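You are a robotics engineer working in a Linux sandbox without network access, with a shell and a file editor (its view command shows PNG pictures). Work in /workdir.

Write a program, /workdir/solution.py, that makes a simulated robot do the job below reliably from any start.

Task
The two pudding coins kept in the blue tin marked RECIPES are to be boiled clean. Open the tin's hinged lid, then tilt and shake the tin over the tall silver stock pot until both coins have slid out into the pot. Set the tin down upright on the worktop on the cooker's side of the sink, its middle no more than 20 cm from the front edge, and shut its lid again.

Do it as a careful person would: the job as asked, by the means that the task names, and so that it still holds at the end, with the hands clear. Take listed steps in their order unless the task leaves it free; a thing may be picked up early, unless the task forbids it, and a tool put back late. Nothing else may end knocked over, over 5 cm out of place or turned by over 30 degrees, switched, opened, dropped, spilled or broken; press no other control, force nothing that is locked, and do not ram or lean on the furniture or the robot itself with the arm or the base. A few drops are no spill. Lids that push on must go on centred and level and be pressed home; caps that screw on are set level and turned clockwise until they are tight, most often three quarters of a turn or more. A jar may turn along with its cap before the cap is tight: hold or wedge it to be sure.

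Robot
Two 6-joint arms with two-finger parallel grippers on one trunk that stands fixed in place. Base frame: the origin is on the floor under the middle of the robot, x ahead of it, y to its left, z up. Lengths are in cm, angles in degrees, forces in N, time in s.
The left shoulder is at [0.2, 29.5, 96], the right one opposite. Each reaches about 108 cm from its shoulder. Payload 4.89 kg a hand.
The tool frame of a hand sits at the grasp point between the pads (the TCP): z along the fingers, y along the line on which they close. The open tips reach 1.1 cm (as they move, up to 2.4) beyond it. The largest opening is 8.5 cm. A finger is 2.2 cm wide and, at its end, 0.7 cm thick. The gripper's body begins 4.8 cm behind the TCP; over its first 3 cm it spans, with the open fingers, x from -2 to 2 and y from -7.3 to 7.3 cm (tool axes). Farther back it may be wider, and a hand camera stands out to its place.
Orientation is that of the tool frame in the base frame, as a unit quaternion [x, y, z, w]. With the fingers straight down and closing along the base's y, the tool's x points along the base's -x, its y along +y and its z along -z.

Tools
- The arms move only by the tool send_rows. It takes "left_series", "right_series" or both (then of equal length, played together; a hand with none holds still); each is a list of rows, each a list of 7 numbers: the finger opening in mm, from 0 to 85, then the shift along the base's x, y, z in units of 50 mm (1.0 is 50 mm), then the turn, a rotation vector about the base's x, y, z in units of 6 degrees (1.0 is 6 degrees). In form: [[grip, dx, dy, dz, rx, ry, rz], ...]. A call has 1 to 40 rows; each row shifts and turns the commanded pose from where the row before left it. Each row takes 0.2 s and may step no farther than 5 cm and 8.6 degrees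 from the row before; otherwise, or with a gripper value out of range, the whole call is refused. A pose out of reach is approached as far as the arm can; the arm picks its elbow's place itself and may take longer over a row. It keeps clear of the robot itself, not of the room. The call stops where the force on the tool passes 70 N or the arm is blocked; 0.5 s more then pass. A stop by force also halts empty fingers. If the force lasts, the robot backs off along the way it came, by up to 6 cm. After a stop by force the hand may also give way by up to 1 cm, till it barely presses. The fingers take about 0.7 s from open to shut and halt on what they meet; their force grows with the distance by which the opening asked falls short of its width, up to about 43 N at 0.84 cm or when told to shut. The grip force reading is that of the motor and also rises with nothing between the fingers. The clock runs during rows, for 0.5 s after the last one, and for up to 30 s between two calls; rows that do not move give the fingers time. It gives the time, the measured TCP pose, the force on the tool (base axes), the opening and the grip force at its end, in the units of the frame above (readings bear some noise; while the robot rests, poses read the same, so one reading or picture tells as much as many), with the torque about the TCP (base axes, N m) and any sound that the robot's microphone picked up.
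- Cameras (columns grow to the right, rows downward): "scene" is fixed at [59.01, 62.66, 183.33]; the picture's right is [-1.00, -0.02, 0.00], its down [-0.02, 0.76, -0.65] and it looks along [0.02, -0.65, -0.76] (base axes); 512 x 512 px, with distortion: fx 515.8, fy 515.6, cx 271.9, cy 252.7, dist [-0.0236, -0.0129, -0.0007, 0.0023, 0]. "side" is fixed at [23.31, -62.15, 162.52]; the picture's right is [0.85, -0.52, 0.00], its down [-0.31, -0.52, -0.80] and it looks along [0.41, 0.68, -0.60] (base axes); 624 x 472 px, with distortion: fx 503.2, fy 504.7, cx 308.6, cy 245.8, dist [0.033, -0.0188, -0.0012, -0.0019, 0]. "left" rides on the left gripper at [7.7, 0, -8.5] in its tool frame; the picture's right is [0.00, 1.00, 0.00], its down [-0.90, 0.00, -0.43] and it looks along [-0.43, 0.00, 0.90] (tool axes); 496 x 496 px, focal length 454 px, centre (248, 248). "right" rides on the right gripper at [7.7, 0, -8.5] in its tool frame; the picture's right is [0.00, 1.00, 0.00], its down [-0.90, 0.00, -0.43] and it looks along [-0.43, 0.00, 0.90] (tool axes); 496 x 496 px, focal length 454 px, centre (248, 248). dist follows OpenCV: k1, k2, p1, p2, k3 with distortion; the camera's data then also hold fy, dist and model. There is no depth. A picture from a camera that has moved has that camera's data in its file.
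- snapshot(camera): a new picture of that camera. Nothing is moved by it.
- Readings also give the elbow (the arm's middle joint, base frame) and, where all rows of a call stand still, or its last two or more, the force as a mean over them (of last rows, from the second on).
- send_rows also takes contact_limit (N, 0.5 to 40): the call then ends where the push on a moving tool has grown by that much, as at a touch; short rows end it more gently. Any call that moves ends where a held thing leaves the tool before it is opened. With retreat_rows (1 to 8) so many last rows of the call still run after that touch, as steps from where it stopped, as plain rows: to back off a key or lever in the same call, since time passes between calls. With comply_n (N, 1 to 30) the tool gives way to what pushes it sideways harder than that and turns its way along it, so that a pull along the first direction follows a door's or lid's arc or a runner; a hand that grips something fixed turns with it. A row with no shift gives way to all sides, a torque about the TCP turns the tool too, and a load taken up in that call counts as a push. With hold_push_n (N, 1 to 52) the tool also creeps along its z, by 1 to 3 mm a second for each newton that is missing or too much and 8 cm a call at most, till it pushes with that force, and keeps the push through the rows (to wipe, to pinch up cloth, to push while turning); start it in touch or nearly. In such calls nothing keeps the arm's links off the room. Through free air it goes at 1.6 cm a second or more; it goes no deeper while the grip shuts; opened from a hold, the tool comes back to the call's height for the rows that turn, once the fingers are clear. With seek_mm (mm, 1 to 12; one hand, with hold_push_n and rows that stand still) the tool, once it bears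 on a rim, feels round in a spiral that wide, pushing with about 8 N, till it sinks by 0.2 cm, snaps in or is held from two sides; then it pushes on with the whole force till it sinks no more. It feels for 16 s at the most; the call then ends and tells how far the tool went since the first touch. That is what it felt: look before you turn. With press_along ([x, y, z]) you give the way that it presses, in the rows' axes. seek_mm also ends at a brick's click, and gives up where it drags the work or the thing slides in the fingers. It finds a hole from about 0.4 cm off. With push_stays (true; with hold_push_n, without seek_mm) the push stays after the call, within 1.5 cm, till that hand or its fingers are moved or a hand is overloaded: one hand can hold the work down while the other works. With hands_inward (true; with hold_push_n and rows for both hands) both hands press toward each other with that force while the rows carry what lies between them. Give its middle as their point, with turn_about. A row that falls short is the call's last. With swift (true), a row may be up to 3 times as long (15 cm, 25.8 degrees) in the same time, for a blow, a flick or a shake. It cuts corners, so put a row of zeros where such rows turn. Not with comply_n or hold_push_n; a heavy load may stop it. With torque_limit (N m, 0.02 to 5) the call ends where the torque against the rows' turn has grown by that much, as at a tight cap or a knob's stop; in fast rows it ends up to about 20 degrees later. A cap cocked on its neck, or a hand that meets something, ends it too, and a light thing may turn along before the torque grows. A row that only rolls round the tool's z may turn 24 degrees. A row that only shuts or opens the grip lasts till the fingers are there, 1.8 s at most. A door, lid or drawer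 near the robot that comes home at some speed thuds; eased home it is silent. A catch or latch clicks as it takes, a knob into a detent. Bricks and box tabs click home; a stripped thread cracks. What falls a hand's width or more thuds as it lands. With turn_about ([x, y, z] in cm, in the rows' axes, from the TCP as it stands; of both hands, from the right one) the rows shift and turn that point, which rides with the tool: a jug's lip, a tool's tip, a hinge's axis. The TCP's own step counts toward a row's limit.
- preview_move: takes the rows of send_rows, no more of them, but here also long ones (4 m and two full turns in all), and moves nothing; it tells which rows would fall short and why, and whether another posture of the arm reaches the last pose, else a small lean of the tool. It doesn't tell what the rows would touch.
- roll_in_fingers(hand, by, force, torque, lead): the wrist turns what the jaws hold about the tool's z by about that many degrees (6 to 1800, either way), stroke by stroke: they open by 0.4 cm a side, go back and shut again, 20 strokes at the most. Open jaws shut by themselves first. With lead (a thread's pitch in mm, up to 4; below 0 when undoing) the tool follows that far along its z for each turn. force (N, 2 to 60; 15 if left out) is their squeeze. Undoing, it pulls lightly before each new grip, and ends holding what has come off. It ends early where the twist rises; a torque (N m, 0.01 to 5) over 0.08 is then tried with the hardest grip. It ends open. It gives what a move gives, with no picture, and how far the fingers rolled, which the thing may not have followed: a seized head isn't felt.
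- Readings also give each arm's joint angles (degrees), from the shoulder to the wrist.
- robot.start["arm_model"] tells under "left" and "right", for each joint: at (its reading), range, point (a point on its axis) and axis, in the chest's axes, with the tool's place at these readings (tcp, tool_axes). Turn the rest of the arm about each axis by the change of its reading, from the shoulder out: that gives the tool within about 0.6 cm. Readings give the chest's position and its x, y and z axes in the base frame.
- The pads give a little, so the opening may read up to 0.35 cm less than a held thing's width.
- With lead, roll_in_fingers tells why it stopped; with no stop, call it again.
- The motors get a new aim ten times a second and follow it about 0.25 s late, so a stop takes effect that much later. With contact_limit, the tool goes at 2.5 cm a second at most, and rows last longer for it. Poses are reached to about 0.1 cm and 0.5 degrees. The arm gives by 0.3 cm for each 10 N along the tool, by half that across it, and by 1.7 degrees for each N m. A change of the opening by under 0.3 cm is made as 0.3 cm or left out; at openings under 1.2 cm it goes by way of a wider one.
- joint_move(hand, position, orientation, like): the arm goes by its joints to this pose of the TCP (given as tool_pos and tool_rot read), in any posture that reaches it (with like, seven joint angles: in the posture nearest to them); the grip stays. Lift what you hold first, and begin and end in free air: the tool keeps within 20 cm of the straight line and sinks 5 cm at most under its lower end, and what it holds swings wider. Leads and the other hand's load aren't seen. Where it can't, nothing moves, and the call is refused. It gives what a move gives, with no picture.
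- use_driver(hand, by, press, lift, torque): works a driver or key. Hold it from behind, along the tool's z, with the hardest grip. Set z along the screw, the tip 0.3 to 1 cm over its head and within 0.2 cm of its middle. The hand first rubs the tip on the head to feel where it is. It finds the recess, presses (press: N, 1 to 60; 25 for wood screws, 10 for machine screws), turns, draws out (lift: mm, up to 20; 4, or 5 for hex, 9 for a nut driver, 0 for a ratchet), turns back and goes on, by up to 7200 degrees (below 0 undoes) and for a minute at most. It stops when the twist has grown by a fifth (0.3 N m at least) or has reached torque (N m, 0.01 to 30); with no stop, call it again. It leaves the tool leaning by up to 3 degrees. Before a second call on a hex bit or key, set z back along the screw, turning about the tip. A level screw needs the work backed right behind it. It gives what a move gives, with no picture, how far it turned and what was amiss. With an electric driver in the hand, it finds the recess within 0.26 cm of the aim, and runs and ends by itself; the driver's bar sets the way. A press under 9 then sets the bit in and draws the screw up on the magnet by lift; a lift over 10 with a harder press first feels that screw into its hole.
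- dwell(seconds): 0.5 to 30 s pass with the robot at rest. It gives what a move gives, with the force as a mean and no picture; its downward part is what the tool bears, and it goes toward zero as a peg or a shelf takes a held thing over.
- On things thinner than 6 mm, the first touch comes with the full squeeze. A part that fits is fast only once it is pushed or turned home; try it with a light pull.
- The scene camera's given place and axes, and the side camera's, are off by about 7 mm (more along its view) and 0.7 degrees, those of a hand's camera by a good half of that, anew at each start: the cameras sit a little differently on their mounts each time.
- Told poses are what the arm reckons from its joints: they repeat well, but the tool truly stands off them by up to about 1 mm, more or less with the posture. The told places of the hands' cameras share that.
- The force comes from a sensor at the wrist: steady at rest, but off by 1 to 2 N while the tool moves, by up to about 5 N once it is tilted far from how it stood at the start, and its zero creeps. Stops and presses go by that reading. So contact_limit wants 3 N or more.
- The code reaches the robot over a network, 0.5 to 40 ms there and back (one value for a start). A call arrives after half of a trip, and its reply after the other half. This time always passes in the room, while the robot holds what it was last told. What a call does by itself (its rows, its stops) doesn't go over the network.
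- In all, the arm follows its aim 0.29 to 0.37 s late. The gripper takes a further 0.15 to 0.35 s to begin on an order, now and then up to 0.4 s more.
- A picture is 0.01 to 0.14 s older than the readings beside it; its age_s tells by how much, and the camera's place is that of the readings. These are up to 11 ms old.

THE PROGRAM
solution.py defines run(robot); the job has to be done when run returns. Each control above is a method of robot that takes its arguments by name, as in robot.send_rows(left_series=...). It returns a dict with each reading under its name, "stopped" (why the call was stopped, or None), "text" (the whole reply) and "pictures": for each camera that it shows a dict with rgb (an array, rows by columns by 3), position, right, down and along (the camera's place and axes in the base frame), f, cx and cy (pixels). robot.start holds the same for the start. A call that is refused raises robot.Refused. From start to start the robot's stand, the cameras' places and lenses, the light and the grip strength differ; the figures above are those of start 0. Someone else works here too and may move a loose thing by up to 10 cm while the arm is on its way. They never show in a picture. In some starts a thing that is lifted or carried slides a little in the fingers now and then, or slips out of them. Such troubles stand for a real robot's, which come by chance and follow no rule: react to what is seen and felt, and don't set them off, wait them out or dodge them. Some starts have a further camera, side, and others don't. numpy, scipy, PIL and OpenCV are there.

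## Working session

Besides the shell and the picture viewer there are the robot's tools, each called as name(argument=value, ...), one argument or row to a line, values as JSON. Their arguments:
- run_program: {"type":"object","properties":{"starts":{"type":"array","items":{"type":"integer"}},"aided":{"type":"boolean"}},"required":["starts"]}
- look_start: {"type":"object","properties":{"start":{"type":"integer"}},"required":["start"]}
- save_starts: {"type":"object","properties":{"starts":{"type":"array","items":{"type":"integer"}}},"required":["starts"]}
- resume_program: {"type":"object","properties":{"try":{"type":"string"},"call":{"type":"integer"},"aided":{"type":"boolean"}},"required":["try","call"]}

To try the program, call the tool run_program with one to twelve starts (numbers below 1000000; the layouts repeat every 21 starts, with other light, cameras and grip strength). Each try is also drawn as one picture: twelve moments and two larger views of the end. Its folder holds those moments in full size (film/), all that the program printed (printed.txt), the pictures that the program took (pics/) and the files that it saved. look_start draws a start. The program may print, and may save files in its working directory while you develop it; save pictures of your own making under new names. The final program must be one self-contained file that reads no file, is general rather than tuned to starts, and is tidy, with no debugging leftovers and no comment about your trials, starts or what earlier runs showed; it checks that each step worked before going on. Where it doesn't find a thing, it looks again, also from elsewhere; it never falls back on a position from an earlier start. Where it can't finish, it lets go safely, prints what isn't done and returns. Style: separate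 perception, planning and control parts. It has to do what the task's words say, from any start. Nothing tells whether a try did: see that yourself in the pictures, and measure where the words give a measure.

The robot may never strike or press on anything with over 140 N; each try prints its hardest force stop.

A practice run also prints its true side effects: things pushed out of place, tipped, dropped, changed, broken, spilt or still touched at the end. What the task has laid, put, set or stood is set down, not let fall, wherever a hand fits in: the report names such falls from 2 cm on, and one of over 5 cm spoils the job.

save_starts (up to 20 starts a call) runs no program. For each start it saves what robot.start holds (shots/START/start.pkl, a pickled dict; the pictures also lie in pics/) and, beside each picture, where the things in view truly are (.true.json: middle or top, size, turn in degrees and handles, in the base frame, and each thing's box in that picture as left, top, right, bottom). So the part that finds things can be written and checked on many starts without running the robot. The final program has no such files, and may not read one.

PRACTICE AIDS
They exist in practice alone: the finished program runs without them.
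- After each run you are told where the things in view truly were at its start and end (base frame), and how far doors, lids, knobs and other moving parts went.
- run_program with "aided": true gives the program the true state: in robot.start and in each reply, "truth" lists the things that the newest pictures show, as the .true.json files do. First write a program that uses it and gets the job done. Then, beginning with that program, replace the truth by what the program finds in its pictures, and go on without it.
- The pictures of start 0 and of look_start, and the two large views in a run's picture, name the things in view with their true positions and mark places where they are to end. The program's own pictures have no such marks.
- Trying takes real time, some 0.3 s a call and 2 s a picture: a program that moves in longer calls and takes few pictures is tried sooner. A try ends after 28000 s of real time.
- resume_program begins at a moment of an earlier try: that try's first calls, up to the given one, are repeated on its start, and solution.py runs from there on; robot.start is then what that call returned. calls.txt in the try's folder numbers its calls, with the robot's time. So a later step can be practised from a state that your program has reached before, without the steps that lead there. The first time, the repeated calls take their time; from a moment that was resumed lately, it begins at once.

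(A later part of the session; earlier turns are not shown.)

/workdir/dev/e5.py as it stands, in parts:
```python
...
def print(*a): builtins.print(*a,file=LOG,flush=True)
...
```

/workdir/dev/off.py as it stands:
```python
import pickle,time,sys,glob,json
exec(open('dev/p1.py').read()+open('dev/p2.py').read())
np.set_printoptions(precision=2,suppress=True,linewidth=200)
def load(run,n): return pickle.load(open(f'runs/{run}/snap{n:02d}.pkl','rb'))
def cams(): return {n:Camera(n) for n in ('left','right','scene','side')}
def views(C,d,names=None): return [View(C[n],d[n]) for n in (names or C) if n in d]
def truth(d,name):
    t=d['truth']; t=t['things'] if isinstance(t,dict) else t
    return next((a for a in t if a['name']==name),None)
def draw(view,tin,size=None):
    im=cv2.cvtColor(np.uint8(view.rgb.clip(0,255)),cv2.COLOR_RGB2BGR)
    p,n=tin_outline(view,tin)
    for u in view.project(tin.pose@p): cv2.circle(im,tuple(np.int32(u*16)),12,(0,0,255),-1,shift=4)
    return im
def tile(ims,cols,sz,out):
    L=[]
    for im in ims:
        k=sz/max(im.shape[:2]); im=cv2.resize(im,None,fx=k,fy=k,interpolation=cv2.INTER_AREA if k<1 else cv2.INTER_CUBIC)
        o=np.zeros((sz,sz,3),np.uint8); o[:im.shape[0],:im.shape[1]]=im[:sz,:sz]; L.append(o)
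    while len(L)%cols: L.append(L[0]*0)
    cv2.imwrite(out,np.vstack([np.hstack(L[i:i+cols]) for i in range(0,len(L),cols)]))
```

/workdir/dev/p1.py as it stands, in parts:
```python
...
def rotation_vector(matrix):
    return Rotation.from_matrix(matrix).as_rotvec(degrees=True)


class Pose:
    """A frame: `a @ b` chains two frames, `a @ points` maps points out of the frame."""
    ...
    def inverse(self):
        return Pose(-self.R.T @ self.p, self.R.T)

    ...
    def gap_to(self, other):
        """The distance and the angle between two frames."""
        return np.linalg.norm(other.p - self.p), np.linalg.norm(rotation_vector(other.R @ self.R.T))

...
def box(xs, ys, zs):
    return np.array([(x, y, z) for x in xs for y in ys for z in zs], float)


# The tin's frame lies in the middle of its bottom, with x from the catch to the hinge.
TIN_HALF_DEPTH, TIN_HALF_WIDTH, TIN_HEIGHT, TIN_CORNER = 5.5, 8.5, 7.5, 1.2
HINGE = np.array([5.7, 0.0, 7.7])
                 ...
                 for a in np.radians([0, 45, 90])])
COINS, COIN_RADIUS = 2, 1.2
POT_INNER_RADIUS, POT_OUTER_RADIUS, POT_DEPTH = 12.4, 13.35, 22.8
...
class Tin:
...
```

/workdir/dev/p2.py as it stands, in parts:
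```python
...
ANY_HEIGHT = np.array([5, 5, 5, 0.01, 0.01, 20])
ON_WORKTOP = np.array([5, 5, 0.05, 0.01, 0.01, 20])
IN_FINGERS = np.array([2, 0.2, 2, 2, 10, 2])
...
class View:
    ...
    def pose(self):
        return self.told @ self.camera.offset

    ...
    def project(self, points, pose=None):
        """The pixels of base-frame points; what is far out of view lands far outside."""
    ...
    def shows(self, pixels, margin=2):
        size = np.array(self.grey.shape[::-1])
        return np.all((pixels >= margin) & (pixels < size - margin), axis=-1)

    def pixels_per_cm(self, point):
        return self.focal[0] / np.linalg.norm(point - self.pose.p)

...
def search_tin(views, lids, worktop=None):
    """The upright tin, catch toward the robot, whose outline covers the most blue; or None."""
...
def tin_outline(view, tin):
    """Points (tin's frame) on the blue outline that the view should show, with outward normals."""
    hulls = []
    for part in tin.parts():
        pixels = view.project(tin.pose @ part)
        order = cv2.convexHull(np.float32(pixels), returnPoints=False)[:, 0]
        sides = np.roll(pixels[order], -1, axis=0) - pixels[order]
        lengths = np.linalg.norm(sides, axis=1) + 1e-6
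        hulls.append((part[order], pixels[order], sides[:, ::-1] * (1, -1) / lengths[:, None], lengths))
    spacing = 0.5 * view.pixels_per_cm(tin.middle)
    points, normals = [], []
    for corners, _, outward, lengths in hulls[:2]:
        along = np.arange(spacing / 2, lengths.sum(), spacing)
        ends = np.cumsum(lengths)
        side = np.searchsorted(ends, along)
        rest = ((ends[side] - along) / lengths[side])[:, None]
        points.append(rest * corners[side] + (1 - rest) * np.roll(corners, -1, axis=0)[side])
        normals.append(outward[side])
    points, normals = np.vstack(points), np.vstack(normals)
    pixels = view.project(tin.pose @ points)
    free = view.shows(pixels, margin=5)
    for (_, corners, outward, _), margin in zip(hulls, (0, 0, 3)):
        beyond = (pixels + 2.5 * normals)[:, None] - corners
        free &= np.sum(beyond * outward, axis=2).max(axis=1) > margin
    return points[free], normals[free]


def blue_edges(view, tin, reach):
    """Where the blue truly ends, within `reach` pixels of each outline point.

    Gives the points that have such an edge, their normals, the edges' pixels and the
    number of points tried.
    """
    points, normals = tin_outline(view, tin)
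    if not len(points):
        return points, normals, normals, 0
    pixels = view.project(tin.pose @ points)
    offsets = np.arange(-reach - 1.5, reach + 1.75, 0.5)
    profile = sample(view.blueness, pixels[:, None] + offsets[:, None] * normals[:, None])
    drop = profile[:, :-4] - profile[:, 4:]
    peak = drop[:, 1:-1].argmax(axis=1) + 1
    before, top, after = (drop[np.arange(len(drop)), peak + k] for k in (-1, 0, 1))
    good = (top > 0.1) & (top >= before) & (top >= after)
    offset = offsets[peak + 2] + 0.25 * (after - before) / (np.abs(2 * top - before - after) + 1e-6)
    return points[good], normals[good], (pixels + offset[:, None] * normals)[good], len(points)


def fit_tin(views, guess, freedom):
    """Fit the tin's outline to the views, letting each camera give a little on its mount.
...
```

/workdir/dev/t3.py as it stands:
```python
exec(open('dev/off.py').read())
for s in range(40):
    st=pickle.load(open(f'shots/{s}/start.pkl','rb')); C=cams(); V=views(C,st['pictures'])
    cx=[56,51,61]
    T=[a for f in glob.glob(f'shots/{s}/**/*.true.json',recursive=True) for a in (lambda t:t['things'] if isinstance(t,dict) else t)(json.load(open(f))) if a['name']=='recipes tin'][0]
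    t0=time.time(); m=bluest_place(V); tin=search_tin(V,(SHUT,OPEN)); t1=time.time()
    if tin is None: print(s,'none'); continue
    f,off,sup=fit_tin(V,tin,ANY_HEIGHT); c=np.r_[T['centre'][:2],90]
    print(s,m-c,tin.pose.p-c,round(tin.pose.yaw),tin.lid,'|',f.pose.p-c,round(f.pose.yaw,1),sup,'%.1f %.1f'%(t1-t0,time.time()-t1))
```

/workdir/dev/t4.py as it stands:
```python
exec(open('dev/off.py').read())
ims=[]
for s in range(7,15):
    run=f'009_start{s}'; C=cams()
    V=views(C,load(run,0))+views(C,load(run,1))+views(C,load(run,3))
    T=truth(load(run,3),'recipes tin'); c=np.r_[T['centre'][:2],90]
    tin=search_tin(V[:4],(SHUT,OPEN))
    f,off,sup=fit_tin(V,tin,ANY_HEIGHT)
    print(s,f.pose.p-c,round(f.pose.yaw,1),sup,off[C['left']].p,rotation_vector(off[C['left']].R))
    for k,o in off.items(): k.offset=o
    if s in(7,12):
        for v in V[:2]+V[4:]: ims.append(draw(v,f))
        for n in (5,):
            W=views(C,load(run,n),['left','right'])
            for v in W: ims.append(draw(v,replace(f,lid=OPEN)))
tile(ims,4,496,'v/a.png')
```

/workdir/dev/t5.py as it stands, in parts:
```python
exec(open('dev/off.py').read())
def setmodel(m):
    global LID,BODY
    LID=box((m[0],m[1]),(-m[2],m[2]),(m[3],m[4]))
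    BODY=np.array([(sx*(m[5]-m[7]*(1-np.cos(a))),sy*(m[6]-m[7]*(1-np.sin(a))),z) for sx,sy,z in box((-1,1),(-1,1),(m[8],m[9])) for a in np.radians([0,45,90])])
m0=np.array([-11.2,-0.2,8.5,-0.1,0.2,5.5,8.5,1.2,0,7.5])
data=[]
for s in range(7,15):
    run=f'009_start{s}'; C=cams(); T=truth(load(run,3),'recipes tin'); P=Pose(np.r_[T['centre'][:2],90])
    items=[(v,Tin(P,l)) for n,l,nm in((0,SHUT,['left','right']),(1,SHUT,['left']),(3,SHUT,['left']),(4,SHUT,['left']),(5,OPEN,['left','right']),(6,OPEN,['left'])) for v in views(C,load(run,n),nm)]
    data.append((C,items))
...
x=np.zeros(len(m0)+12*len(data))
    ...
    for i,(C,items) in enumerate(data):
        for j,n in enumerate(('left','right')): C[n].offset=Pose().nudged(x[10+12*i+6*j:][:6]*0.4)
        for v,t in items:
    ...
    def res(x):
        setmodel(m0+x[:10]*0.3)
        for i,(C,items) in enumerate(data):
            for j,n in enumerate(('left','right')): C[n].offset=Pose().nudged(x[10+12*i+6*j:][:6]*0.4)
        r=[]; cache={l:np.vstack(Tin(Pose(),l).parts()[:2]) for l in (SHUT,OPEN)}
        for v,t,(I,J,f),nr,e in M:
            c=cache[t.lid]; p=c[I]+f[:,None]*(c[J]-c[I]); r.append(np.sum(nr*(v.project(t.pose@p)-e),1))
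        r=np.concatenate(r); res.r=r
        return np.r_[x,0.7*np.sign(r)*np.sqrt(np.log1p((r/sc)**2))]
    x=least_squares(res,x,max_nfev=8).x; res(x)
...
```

```bash
cd /workdir; python - <<'E'
s=open('dev/p1.py').read()
a=s.index("TIN_HALF_DEPTH, TIN_HALF_WIDTH"); b=s.index("COINS, COIN_RADIUS")
s=s[:a]+'''TIN_HALF_DEPTH, TIN_HALF_WIDTH, TIN_HEIGHT, TIN_CORNER = 5.5, 8.5, 7.5, 1.5
HINGE = np.array([5.7, 0.0, 7.7])
SHUT, OPEN = 0.0, 105.0
LID = box((-11.2, -0.2), (-TIN_HALF_WIDTH, TIN_HALF_WIDTH), (-0.05, 0.2))
CATCH = box((-12.9, -11.2), (-2.0, 2.0), (-0.3, 0.3))
BODY = np.array([(sx * (TIN_HALF_DEPTH - TIN_CORNER * (1 - np.cos(a)) - inset),
                  sy * (TIN_HALF_WIDTH - TIN_CORNER * (1 - np.sin(a)) - inset), z)
                 for z, inset in ((0, 1.0), (0.8, 0), (TIN_HEIGHT, 0))
                 for sx in (-1, 1) for sy in (-1, 1) for a in np.radians([0, 45, 90])])
'''+s[b:]
open('dev/p1.py','w').write(s)
E
python dev/t4.py; python dev/t3.py | awk -F'|' '{print $2}' | head -20
```

```text
7 [-0.16  0.05  0.16] 0.2 [0.83 0.68 0.94 0.97 0.63 0.8  0.68 0.92] [-0.49  0.02 -0.39] [ 0.05 -0.35 -0.14]
8 [-0.2  -0.05  0.33] 0.3 [0.78 0.61 0.94 0.93 0.71 0.68 0.6  0.94] [ 0.07  0.06 -0.07] [-0.01  0.23 -0.37]
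9 [ 0.09 -0.06  0.19] 0.3 [0.81 0.7  0.99 0.93 0.65 0.64 0.69 0.99] [-0.11  0.21 -0.02] [-0.14 -0.01 -0.12]
10 [-0.33  0.06  0.29] 0.4 [0.86 0.66 0.77 0.86 0.66 0.75 0.67 0.77] [ 0.19 -0.15  0.13] [-0.1   0.16 -0.11]
11 [-0.11 -0.03  0.41] 0.0 [0.72 0.69 0.9  0.95 0.69 0.73 0.7  0.94] [-0.26 -0.22  0.07] [-0.45  0.1  -0.78]
12 [-0.16  0.14  0.42] 0.3 [0.88 0.68 0.81 0.84 0.62 0.76 0.69 0.82] [ 0.15 -0.28  0.1 ] [-0.01  0.23 -0.4 ]
13 [-0.18  0.12  0.28] 0.3 [0.79 0.63 0.98 0.9  0.7  0.6  0.63 0.99] [-0.44  0.21  0.15] [-0.19 -0.17 -0.42]
14 [-0.06 -0.    0.05] 0.5 [0.79 0.63 0.9  0.88 0.66 0.79 0.61 0.92] [-0.26 -0.33  0.73] [-0.17  0.01 -0.53]
 [-0.07 -0.08  1.72] -0.3 [0.75 0.81 0.99 0.86] 0.2 1.9
 [-0.13  0.44  1.39] -0.3 [0.83 0.86 0.77 0.86] 0.2 0.3
 [-0.45  0.49  0.96] -0.0 [0.78 0.8  0.9  0.95] 0.2 0.3
 [-1.17  0.54  1.2 ] -0.2 [0.66 0.79 0.81 0.91] 0.2 0.3
 [-0.38  0.43  1.25] -0.3 [0.84 0.83 0.94 0.92] 0.2 0.3
 [-0.68  0.32  1.61] -0.4 [0.78 0.8  0.93 0.98] 0.2 0.3
 [-0.44  0.33  0.96] -0.4 [0.7  0.78 0.97 0.96] 0.2 0.3
 [-0.22  0.41  0.8 ] -0.5 [0.78 0.81 0.93 0.96] 0.2 0.3
 [-0.64 -0.56  1.81] -0.5 [0.84 0.68 0.95 0.95] 0.2 0.3
 [-0.47  0.38  0.93] -0.1 [0.63 0.81 0.99 0.93] 0.2 0.3
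 [-0.12 -0.39  1.33] -0.2 [0.8  0.86 0.74 0.85] 0.2 0.3
 [-0.68  0.41  1.29] -0.4 [0.74 0.79 0.9  0.95] 0.2 0.3
 [-0.55  0.4   1.47] -0.1 [0.74 0.8  0.82 0.83] 0.1 0.3
 [-0.15  0.35  1.17] -0.3 [0.74 0.85 0.98 0.91] 0.2 0.3
 [0.15 0.05 0.02] 0.0 [0.48 0.74 0.89 0.89] 0.2 0.3
 [-0.42  0.42  1.03] -0.2 [0.76 0.8  0.94 0.82] 0.2 0.3
 [ 0.02 -0.48  0.68] -0.4 [0.68 0.85 0.05 0.94] 0.2 0.2
 [-0.55  0.31  0.85] -0.5 [0.8  0.7  0.97 0.91] 0.2 0.3
 [-0.05 -0.01  0.65] -0.6 [0.79 0.74 0.92 0.93] 0.2 0.3
 [-0.78  0.16  1.49] -0.4 [0.76 0.82 0.82 0.94] 0.2 0.3
```

```bash
cd /workdir; cat > dev/t6.py <<'E'
exec(open('dev/off.py').read())
ims=[]
for s,n,cam,P in [(12,4,'left',(-5.5,8.5,7.6)),(12,4,'left',(-5.5,8.5,0)),(12,3,'left',(-5.5,8.5,7.6)),(12,0,'right',(5.5,-8.5,7)),(12,5,'left',(5.5,8.5,7.6)),(12,5,'left',(8.5,8,18)),(12,6,'left',(5.5,8.5,7.6)),(12,6,'left',(-5.5,8.5,0)),(12,5,'right',(5.5,-8.5,7.6))]:
    run=f'009_start{s}'; C=cams(); T=truth(load(run,3),'recipes tin'); c=np.r_[T['centre'][:2],90]
    v=views(C,load(run,n),[cam])[0]; tin=Tin(Pose(c),OPEN if n>4 else SHUT)
    f,off,sup=fit_tin([v],tin,ANY_HEIGHT); v.camera.offset=off[v.camera]
    u=np.int32(v.project(f.pose@np.array(P,float))); h=40; k=8
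    raw=cv2.copyMakeBorder(cv2.cvtColor(load(run,n)[cam]['rgb'],cv2.COLOR_RGB2BGR),h,h,h,h,0)
    im=cv2.resize(raw[u[1]:u[1]+2*h,u[0]:u[0]+2*h],None,fx=k,fy=k,interpolation=cv2.INTER_CUBIC)
    p,nr=tin_outline(v,f)
    for q in v.project(f.pose@p): cv2.circle(im,tuple(np.int32((q-u+h+0.5)*k)),3,(0,0,255),-1)
    for q in blue_edges(v,f,4)[2]: cv2.circle(im,tuple(np.int32((q-u+h+0.5)*k)),3,(0,255,0),-1)
    cv2.putText(im,'%.1f px/cm'%v.pixels_per_cm(f.pose@np.array(P,float)),(5,20),0,0.7,(0,0,255),2)
    ims.append(im)
tile(ims,3,640,'v/a.png')
E
python dev/t6.py
```

```text
(no output)
```

View /workdir/v/a.png

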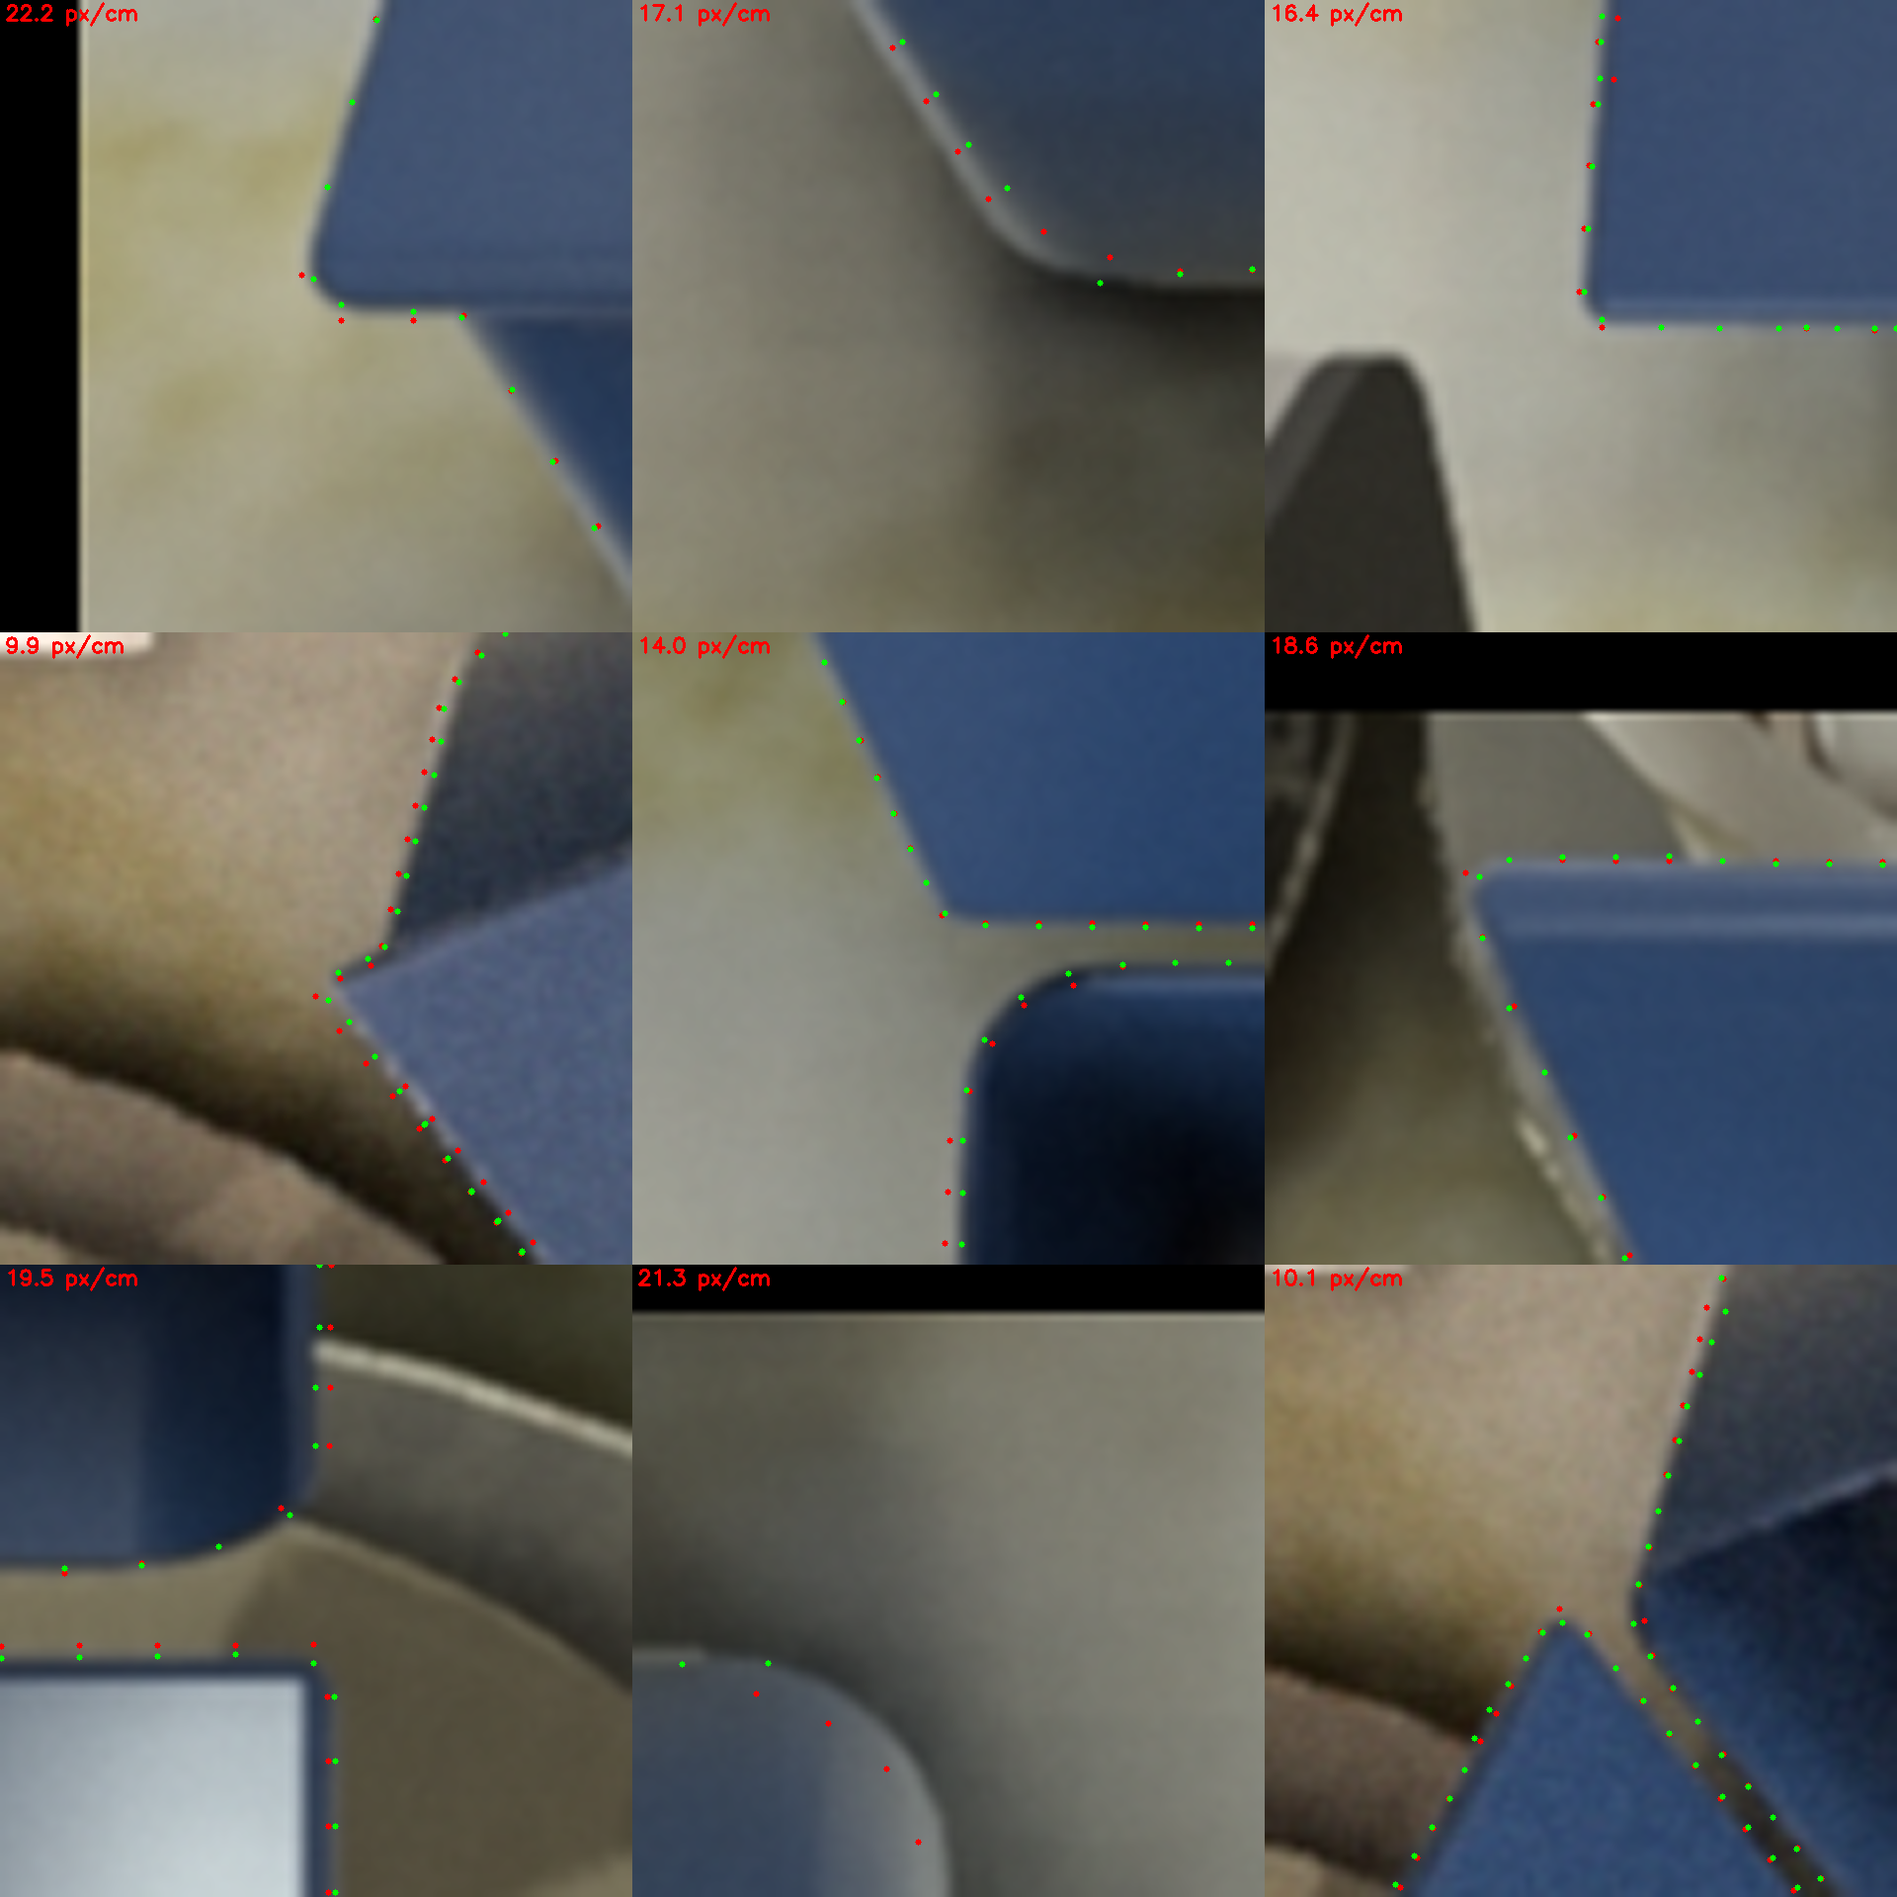

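```bash
cd /workdir; python - <<'E'
s=open('dev/p2.py').read()
a=s.index("    spacing = 0.5 * view"); b=s.index("def blue_edges")
s=s[:a]+'''
    def outside(pixels, hull, margin):
        return np.sum((pixels[:, None] - hull[1]) * hull[2], axis=2).max(axis=1) > margin

    body, lid, catch = hulls
    spacing = 0.5 * view.pixels_per_cm(tin.middle)
    points, normals = [], []
    for (corners, _, outward, lengths), other, margin in ((body, lid, 1.5), (lid, body, -1.5)):
        along = np.arange(spacing / 2, lengths.sum(), spacing)
        ends = np.cumsum(lengths)
        side = np.searchsorted(ends, along)
        rest = ((ends[side] - along) / lengths[side])[:, None]
        on_edge = rest * corners[side] + (1 - rest) * np.roll(corners, -1, axis=0)[side]
        pixels = view.project(tin.pose @ on_edge)
        seen = view.shows(pixels, margin=5) & outside(pixels, other, margin) & outside(pixels, catch, 3)
        points.append(on_edge[seen])
        normals.append(outward[side][seen])
    return np.vstack(points), np.vstack(normals)


'''+s[b:]
open('dev/p2.py','w').write(s)
s=open('dev/t5.py').read()
s=s.replace("BODY=np.array([(sx*(m[5]-m[7]*(1-np.cos(a))),sy*(m[6]-m[7]*(1-np.sin(a))),z) for sx,sy,z in box((-1,1),(-1,1),(m[8],m[9])) for a in np.radians([0,45,90])])",
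 "BODY=np.array([(sx*(m[5]-m[7]*(1-np.cos(a))),sy*(m[6]-m[7]*(1-np.sin(a))),z) for sx,sy,z in box((-1,1),(-1,1),(m[8],7.5)) for a in np.radians([0,30,60,90])])")
s=s.replace("1.2,0,7.5])","1.2,0.2,0])").replace("-0.1,0.2,5.5","-0.1,0.3,5.5").replace("r=np.concatenate(r);","r=np.concatenate(r)+x[9]*0.3;")
s=s.replace("np.r_[x,0.7","np.r_[x*np.r_[np.full(9,4),0.3,np.ones(len(x)-10)*3],0.7").replace("(0,SHUT,['left','right'])","(0,SHUT,['left','right','scene','side'])")
s=s.replace("('left','right')","('left','right','scene','side')").replace("12*","24*").replace("-1,12","-1,24").replace("print((x[10:]*0.4).reshape(-1,24)); ","")
open('dev/t5.py','w').write(s)
E
time python dev/t5.py
```

```text
[-11.27  -0.19   8.56  -0.08   0.29   5.45   8.46   1.33   0.44  -0.42] 0.8944298076428585
[-11.29  -0.17   8.55  -0.04   0.27   5.47   8.45   1.37   0.49  -0.28] 0.6941628323540465
[-11.29  -0.16   8.54  -0.02   0.26   5.5    8.44   1.42   0.56  -0.25] 0.5653331765307185
[-11.28  -0.17   8.53  -0.02   0.26   5.5    8.43   1.41   0.57  -0.24] 0.4999121923537881
[-0.09 -0.02  0.09  0.07  0.04  0.01  0.05 -0.09  0.15 -0.02 -0.01  0.09  0.05  0.06 -0.   -0.11  0.09 -0.02 -0.03  0.08 -0.05 -0.17 -0.05 -0.02]
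real	0m33.653s
user	0m41.057s
sys	0m0.740s
```

```bash
cd /workdir; python - <<'E'
s=open('dev/p1.py').read()
a=s.index("TIN_HALF_DEPTH, TIN_HALF_WIDTH"); b=s.index("COINS, COIN_RADIUS")
s=s[:a]+'''TIN_HALF_DEPTH, TIN_HALF_WIDTH, TIN_HEIGHT, TIN_CORNER = 5.5, 8.45, 7.5, 1.4
TIN_FOOT = 0.5  # the rounded foot mirrors the worktop and does not look blue
HINGE = np.array([5.7, 0.0, 7.7])
SHUT, OPEN = 0.0, 105.0
LID = box((-11.27, -0.17), (-8.52, 8.52), (0.0, 0.27))
CATCH = box((-12.9, -11.2), (-2.0, 2.0), (-0.3, 0.3))
BODY = np.array([(sx * (TIN_HALF_DEPTH - TIN_CORNER * (1 - np.cos(a))),
                  sy * (TIN_HALF_WIDTH - TIN_CORNER * (1 - np.sin(a))), z)
                 for sx, sy, z in box((-1, 1), (-1, 1), (TIN_FOOT, TIN_HEIGHT))
                 for a in np.radians([0, 30, 60, 90])])
'''+s[b:]
open('dev/p1.py','w').write(s)
E
cat > dev/t7.py <<'E'
exec(open('dev/off.py').read())
G=np.column_stack([[-np.sin(np.radians(65)),0,-np.cos(np.radians(65))],[0,1,0],[np.cos(np.radians(65)),0,-np.sin(np.radians(65))]])
def tool(d): l=d['last']; return Pose(l['left_tool_pos'],Rotation.from_quat(l['left_tool_rot']).as_matrix())
for s in range(7,15):
    run=f'009_start{s}'; C=cams()
    V=views(C,load(run,0))+views(C,load(run,1))+views(C,load(run,3),['left'])
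    T=truth(load(run,3),'recipes tin'); c=np.r_[T['centre'][:2],90]
    tin=search_tin(V[:4],(SHUT,OPEN))
    f,off,sup=fit_tin(V,tin,ANY_HEIGHT)
    print(s,f.pose.p-c,round(f.pose.yaw,1),sup,off[C['left']].p,rotation_vector(off[C['left']].R))
    for k,o in off.items(): k.offset=o; k.slack=k.slack*(0.25 if k is C['left'] else 0.5)
    for n,lid in((4,SHUT),(5,OPEN),(6,OPEN),(13,OPEN),(14,OPEN),(17,SHUT)):
        d=load(run,n); W=views(C,d); T=truth(d,'recipes tin'); c=np.r_[T['centre'][:2],90]
        t0=time.time(); co=search_tin(W,(SHUT,OPEN),f.pose.p[2]); g,_,sup=fit_tin(W,co,ON_WORKTOP); t1=time.time()
        w,_,sup2=fit_tin(W,replace(g,lid=OPEN-lid),ON_WORKTOP)
        print('   ',n,'ok' if co.lid==lid else 'WRONG',co.pose.p-c,g.pose.p-c,round(g.pose.yaw-T['yaw']-90,1),sup,'wrong lid',sup2,'%.1f'%(t1-t0))
        if n==6: g6=g
    grip=tool(load(run,7)).inverse()@g6.pose
    for n in (8,9,10,11,12):
        d=load(run,n); W=views(C,d); T=truth(d,'recipes tin'); h=tool(d)
        g,_,sup=fit_tin(W,Tin(h@grip,OPEN),IN_FINGERS)
        print('    held',n,'true slide',np.array(T['centre'])-Tin(h@grip,OPEN).middle,'err',g.middle-T['centre'],'ang %.1f'%g.pose.gap_to(h@grip)[1],sup)
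E
python dev/t7.py
```

```text
7 [-0.11  0.05  0.08] 0.2 [0.92 0.86 0.95 0.99 0.81 0.87] [-0.62  0.01 -0.57] [ 0.08 -0.14 -0.11]
    4 ok [0.4  0.   0.08] [0.04 0.11 0.07] 0.3 [0.92 0.85 0.96] wrong lid [0.57 0.41 0.53] 0.2
    5 ok [0.   0.   0.08] [-0.14  0.06  0.08] 0.4 [1.   0.88 0.95 0.98] wrong lid [0.85 0.76 0.76 0.92] 0.3
    6 ok [ 0.   -0.4   0.08] [-0.08 -0.02  0.08] 0.4 [0.73 0.88 0.81] wrong lid [0.49 0.66 0.61] 0.2
    13 ok [-0.1   0.4   0.08] [-0.12  0.07  0.09] 0.4 [1.   0.91 0.96] wrong lid [0.84 0.7  0.85] 0.2
    14 ok [-0.1   0.    0.08] [-0.23  0.01  0.08] 0.3 [0.95 0.94 0.94] wrong lid [0.63 0.68 0.87] 0.2
    17 ok [0.   0.   0.08] [-0.07  0.07  0.08] 0.5 [0.97 0.92 1.  ] wrong lid [0.36 0.42 0.54] 0.2
    held 8 true slide [ 0.08  0.   -0.17] err [-0.2  -0.04  0.28] ang 0.9 [0.62 0.83 0.64]
    held 9 true slide [ 0.09  0.01 -0.15] err [-0.26 -0.12  0.43] ang 0.7 [0.69 0.85 0.65 0.88]
    held 10 true slide [ 0.17 -0.26 -0.15] err [ 0.08 -0.2  -0.02] ang 1.5 [0.72 0.81 0.47 0.87]
    held 11 true slide [ 0.02 -0.13  0.02] err [-0.07  0.01  0.03] ang 1.7 [0.59 0.78 0.65]
    held 12 true slide [ 0.03  0.01 -0.14] err [-0.06 -0.07  0.02] ang 0.9 [0.54 0.87 0.68 0.89]
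8 [-0.13 -0.01  0.22] 0.2 [0.94 0.81 0.91 0.98 0.91 0.97] [-0.    0.1  -0.24] [ 0.15  0.4  -0.24]
    4 ok [0.   0.   0.22] [-0.07  0.02  0.19] 0.3 [0.91 0.81 0.92] wrong lid [0.74 0.38 0.5 ] 0.2
    5 ok [0.   1.   0.22] [-0.1   0.01  0.22] 0.3 [1.   0.79 0.91 0.88] wrong lid [0.84 0.65 0.77 0.72] 0.3
    6 ok [0.   0.   0.22] [-0.04 -0.06  0.21] 0.4 [0.85 0.78 0.9 ] wrong lid [0.49 0.63 0.75] 0.2
    13 ok [-0.3  -0.1   0.22] [-0.16 -0.04  0.22] 0.3 [0.98 0.82 0.95] wrong lid [0.85 0.72 0.84] 0.2
    14 ok [-0.3  -0.1   0.22] [-0.14 -0.09  0.22] 0.2 [0.96 0.85 0.96] wrong lid [0.63 0.71 0.83] 0.2
    17 ok [-0.3   0.3   0.22] [-0.17 -0.01  0.22] 0.2 [0.98 0.82 0.97] wrong lid [0.35 0.39 0.51] 0.2
    held 8 true slide [ 0.09  0.05 -0.27] err [-0.28 -0.09  0.51] ang 0.6 [0.76 0.78 0.94]
    held 9 true slide [-0.01  0.13 -0.27] err [-0.11 -0.2   0.56] ang 0.3 [0.79 0.79 0.79 0.35]
    held 10 true slide [ 0.27 -0.08  0.03] err [-0.03 -0.18 -0.06] ang 0.7 [0.74 0.74 0.83 0.79]
    held 11 true slide [ 0.08 -0.01  0.18] err [ 0.13 -0.31  0.05] ang 0.7 [0.68 0.8  0.88]
    held 12 true slide [ 0.4   0.11 -0.52] err [-0.26 -0.14  0.56] ang 1.9 [0.55 0.83 0.96 0.63]
9 [ 0.23 -0.03 -0.08] 0.4 [0.94 0.88 1.   0.93 0.84 0.9 ] [-0.21  0.15 -0.04] [-0.14  0.22 -0.21]
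    4 ok [ 1.    0.4  -0.08] [ 0.34  0.03 -0.09] 0.5 [0.82 0.85 1.  ] wrong lid [0.63 0.4  0.51] 0.2
    5 ok [ 0.4   0.   -0.08] [ 0.19  0.03 -0.09] 0.6 [0.98 0.85 0.96 0.92] wrong lid [0.85 0.61 0.59 0.54] 0.3
    6 ok [ 1.   -0.4  -0.08] [ 0.4  -0.11 -0.09] 0.6 [0.73 0.86 0.85] wrong lid [0.49 0.6  0.52] 0.2
    13 ok [ 0.4   0.1  -0.08] [ 0.18 -0.07 -0.08] 0.7 [0.95 0.92 0.93] wrong lid [0.85 0.69 0.64] 0.2
    14 ok [ 0.4  -0.3  -0.08] [ 0.03 -0.24 -0.09] 0.7 [0.95 0.91 0.92] wrong lid [0.64 0.68 0.65] 0.2
    17 ok [ 0.4   0.2  -0.08] [ 0.22  0.   -0.09] 0.7 [0.81 0.93 0.98] wrong lid [0.38 0.44 0.5 ] 0.2
    held 8 true slide [-0.32  0.1  -0.  ] err [ 0.18 -0.22  0.16] ang 0.6 [0.66 0.86 0.8 ]
    held 9 true slide [-0.35  0.12  0.05] err [ 0.22 -0.24  0.24] ang 0.3 [0.71 0.88 0.71 0.7 ]
    held 10 true slide [-0.05  0.11  0.16] err [ 0.41 -0.38 -0.19] ang 1.3 [0.61 0.79 0.5  0.83]
    held 11 true slide [-0.33  0.22 -0.01] err [ 0.37 -0.26  0.02] ang 0.9 [0.47 0.82 0.55]
    held 12 true slide [-0.36  0.08  0.04] err [ 0.31 -0.15 -0.07] ang 0.5 [0.5  0.92 0.81 0.86]
10 [-0.27  0.1   0.15] 0.3 [0.96 0.88 0.7  0.95 0.9  0.99] [ 0.15 -0.07 -0.01] [0.12 0.27 0.03]
    4 ok [0.   0.   0.15] [-0.18  0.1   0.13] 0.3 [0.92 0.82 0.7 ] wrong lid [0.6  0.41 0.62] 0.2
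    5 ok [0.   0.4  0.15] [-0.25  0.06  0.15] 0.4 [1.   0.86 0.65 0.78] wrong lid [0.84 0.62 0.52 0.68] 0.4
    6 ok [-0.4   0.    0.15] [-0.31  0.04  0.15] 0.4 [0.73 0.89 0.62] wrong lid [0.55 0.63 0.5 ] 0.2
    13 ok [-0.2   0.    0.15] [-0.27  0.01  0.16] 0.6 [1.   0.91 0.67] wrong lid [0.85 0.74 0.49] 0.2
    14 ok [-0.2   0.    0.15] [-0.27  0.01  0.17] 0.6 [0.95 0.94 0.66] wrong lid [0.63 0.72 0.49] 0.2
    17 ok [-0.2   0.    0.15] [-0.31  0.05  0.15] 0.5 [0.99 0.94 0.68] wrong lid [0.4  0.45 0.6 ] 0.2
    held 8 true slide [ 0.32 -0.25 -0.18] err [-0.35  0.1   0.24] ang 0.4 [0.5  0.83 0.68]
    held 9 true slide [ 0.22 -0.12 -0.63] err [-0.32 -0.05  0.54] ang 0.8 [0.75 0.92 0.68 0.77]
    held 10 true slide [ 0.66 -0.32 -0.23] err [0.07 0.01 0.02] ang 1.4 [0.7  0.81 0.75 0.83]
    held 11 true slide [ 0.64 -0.27  0.35] err [ 0.12 -0.05  0.1 ] ang 1.8 [0.53 0.8  0.68]
    held 12 true slide [ 0.8  -0.23 -1.95] err [-0.37  0.09  0.28] ang 0.5 [0.63 0.92 0.56 0.85]
11 [-0.01 -0.    0.18] -0.0 [0.86 0.92 1.   0.99 0.91 0.98] [-0.39 -0.18  0.03] [-0.26  0.38 -0.79]
    4 ok [0.4  0.   0.18] [0.04 0.06 0.17] 0.2 [0.86 0.86 1.  ] wrong lid [0.69 0.41 0.56] 0.2
    5 ok [0.   0.   0.18] [0.   0.02 0.18] 0.3 [0.99 0.83 0.96 0.98] wrong lid [0.85 0.61 0.94 0.87] 0.3
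    6 ok [ 0.4  -0.4   0.18] [-0.04 -0.07  0.18] 0.3 [0.69 0.85 0.86] wrong lid [0.47 0.59 0.75] 0.2
    13 ok [-0.1   0.1   0.18] [-0.02  0.01  0.2 ] 0.0 [0.98 0.88 0.95] wrong lid [0.83 0.71 0.97] 0.2
    14 ok [-0.1   0.1   0.18] [-0.11 -0.02  0.18] -0.1 [0.95 0.9  0.96] wrong lid [0.9  0.84 0.96] 0.2
    17 ok [0.   0.1  0.18] [0.01 0.   0.18] -0.2 [0.99 0.89 1.  ] wrong lid [0.48 0.42 0.45] 0.2
    held 8 true slide [ 0.09  0.11 -0.22] err [-0.13 -0.17  0.29] ang 0.7 [0.54 0.82 0.7 ]
    held 9 true slide [ 0.08  0.12 -0.31] err [-0.18 -0.26  0.45] ang 0.9 [0.73 0.81 0.72 0.9 ]
    held 10 true slide [ 0.25 -0.18  0.09] err [ 0.23 -0.17 -0.15] ang 1.4 [0.66 0.79 0.48 0.67]
    held 11 true slide [ 0.02 -0.14  0.28] err [ 0.7  -0.18  0.16] ang 2.0 [0.45 0.75 0.55]
    held 12 true slide [ 0.1   0.04 -0.29] err [-0.07 -0.1   0.23] ang 0.7 [0.5  0.87 0.72 0.88]
12 [-0.09  0.16  0.28] 0.3 [0.97 0.89 0.8  0.79 0.82 0.99] [ 0.13 -0.28 -0.04] [ 0.08  0.3  -0.38]
    4 ok [0.   0.   0.28] [-0.03  0.19  0.26] 0.5 [0.91 0.85 0.81] wrong lid [0.76 0.42 0.63] 0.2
    5 ok [0.   0.4  0.28] [-0.1   0.14  0.28] 0.5 [0.99 0.89 0.78 0.78] wrong lid [0.85 0.72 0.38 0.75] 0.3
    6 ok [0.   0.   0.28] [-0.01  0.1   0.27] 0.5 [0.8  0.89 0.72] wrong lid [0.57 0.64 0.39] 0.2
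    13 ok [-0.1   0.5   0.28] [-0.15  0.17  0.29] 0.7 [0.95 0.88 0.77] wrong lid [0.85 0.69 0.59] 0.2
    14 ok [-0.1   0.1   0.28] [-0.14  0.16  0.3 ] 0.5 [0.96 0.87 0.76] wrong lid [0.64 0.68 0.64] 0.2
    17 ok [-0.1   0.5   0.28] [-0.1   0.22  0.28] 0.7 [0.98 0.88 0.78] wrong lid [0.49 0.42 0.63] 0.2
    held 8 true slide [-0.03 -0.27 -0.42] err [-0.03  0.14  0.31] ang 0.9 [0.54 0.89 0.71]
    held 9 true slide [ 0.05 -0.26 -0.43] err [-0.21  0.11  0.56] ang 0.6 [0.78 0.84 0.77 0.87]
    held 10 true slide [ 0.3  -0.04 -0.23] err [0.18 0.19 0.19] ang 1.1 [0.58 0.73 0.74 0.78]
    held 11 true slide [0.35 0.03 0.02] err [0.2  0.12 0.23] ang 1.1 [0.49 0.83 0.62]
    held 12 true slide [ 0.07 -0.25 -0.36] err [-0.11  0.11  0.23] ang 0.8 [0.65 0.91 0.72 0.76]
13 [-0.08  0.15  0.08] 0.3 [0.92 0.78 0.99 0.94 0.87 0.87] [-0.45  0.21  0.06] [-0.1  -0.12 -0.41]
    4 ok [0.4  0.   0.08] [0.   0.18 0.06] 0.4 [0.88 0.77 0.97] wrong lid [0.64 0.38 0.5 ] 0.2
    5 ok [0.   0.4  0.08] [-0.06  0.14  0.08] 0.6 [0.99 0.79 0.93 0.9 ] wrong lid [0.82 0.63 0.65 0.86] 0.3
    6 ok [0.   0.   0.08] [0.05 0.03 0.05] 0.5 [0.72 0.78 0.79] wrong lid [0.49 0.59 0.65] 0.2
    13 ok [-0.1   0.4   0.08] [-0.1   0.11  0.09] 0.7 [0.98 0.76 0.93] wrong lid [0.84 0.68 0.69] 0.2
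    14 ok [-0.1   0.    0.08] [-0.24  0.03  0.09] 0.6 [0.96 0.77 0.92] wrong lid [0.9  0.75 0.62] 0.2
    17 ok [0.3  0.4  0.08] [-0.09  0.12  0.07] 0.6 [0.96 0.82 0.97] wrong lid [0.45 0.38 0.49] 0.2
    held 8 true slide [-0.08 -0.08 -0.06] err [-0.31 -0.02  0.4 ] ang 0.8 [0.61 0.81 0.72]
    held 9 true slide [-0.02 -0.06 -0.14] err [-0.33 -0.16  0.53] ang 1.1 [0.76 0.84 0.73 0.87]
    held 10 true slide [ 0.11 -0.05  0.05] err [-0.08  0.06  0.  ] ang 0.6 [0.86 0.76 0.57 0.76]
    held 11 true slide [0.02 0.05 0.04] err [-0.1   0.04 -0.01] ang 1.1 [0.55 0.82 0.49]
    held 12 true slide [-0.02 -0.02 -0.07] err [-0.27 -0.05  0.29] ang 1.0 [0.42 0.86 0.8  0.8 ]
14 [-0.13 -0.    0.14] 0.4 [0.91 0.81 0.91 1.   0.84 0.99] [-0.41 -0.15  0.35] [ 0.09  0.24 -0.47]
    4 ok [0.   0.   0.14] [-0.03  0.07  0.12] 0.6 [0.78 0.8  0.96] wrong lid [0.64 0.39 0.72] 0.2
    5 ok [0.   0.   0.14] [-0.11  0.06  0.13] 0.6 [0.99 0.78 0.94 0.97] wrong lid [0.84 0.69 0.76 0.82] 0.4
    6 ok [0.   0.   0.14] [-0.11 -0.05  0.14] 0.6 [0.69 0.79 0.94] wrong lid [0.45 0.57 0.69] 0.2
    13 ok [-0.3   0.    0.14] [-0.14  0.04  0.14] 0.5 [0.97 0.81 0.87] wrong lid [0.84 0.66 0.8 ] 0.2
    14 ok [-0.3   0.    0.14] [-0.29 -0.08  0.13] 0.4 [0.95 0.85 0.92] wrong lid [0.64 0.68 0.78] 0.2
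    17 ok [0.1  0.   0.14] [-0.13 -0.01  0.14] 0.4 [0.99 0.89 0.9 ] wrong lid [0.48 0.42 0.68] 0.2
    held 8 true slide [ 0.13  0.01 -0.2 ] err [-0.17 -0.09  0.21] ang 0.5 [0.63 0.8  0.82]
    held 9 true slide [ 0.06  0.02 -0.17] err [-0.16 -0.23  0.39] ang 1.0 [0.7  0.89 0.88 0.77]
    held 10 true slide [ 0.51 -0.42 -0.31] err [ 0.06 -0.24 -0.03] ang 1.1 [0.66 0.81 0.8  0.51]
    held 11 true slide [ 0.37 -0.36  0.23] err [ 0.74 -0.62  0.4 ] ang 1.2 [0.51 0.83 0.96]
    held 12 true slide [ 0.35  0.09 -1.3 ] err [-0.08 -0.13  0.22] ang 0.8 [0.62 0.89 0.74 0.74]
```

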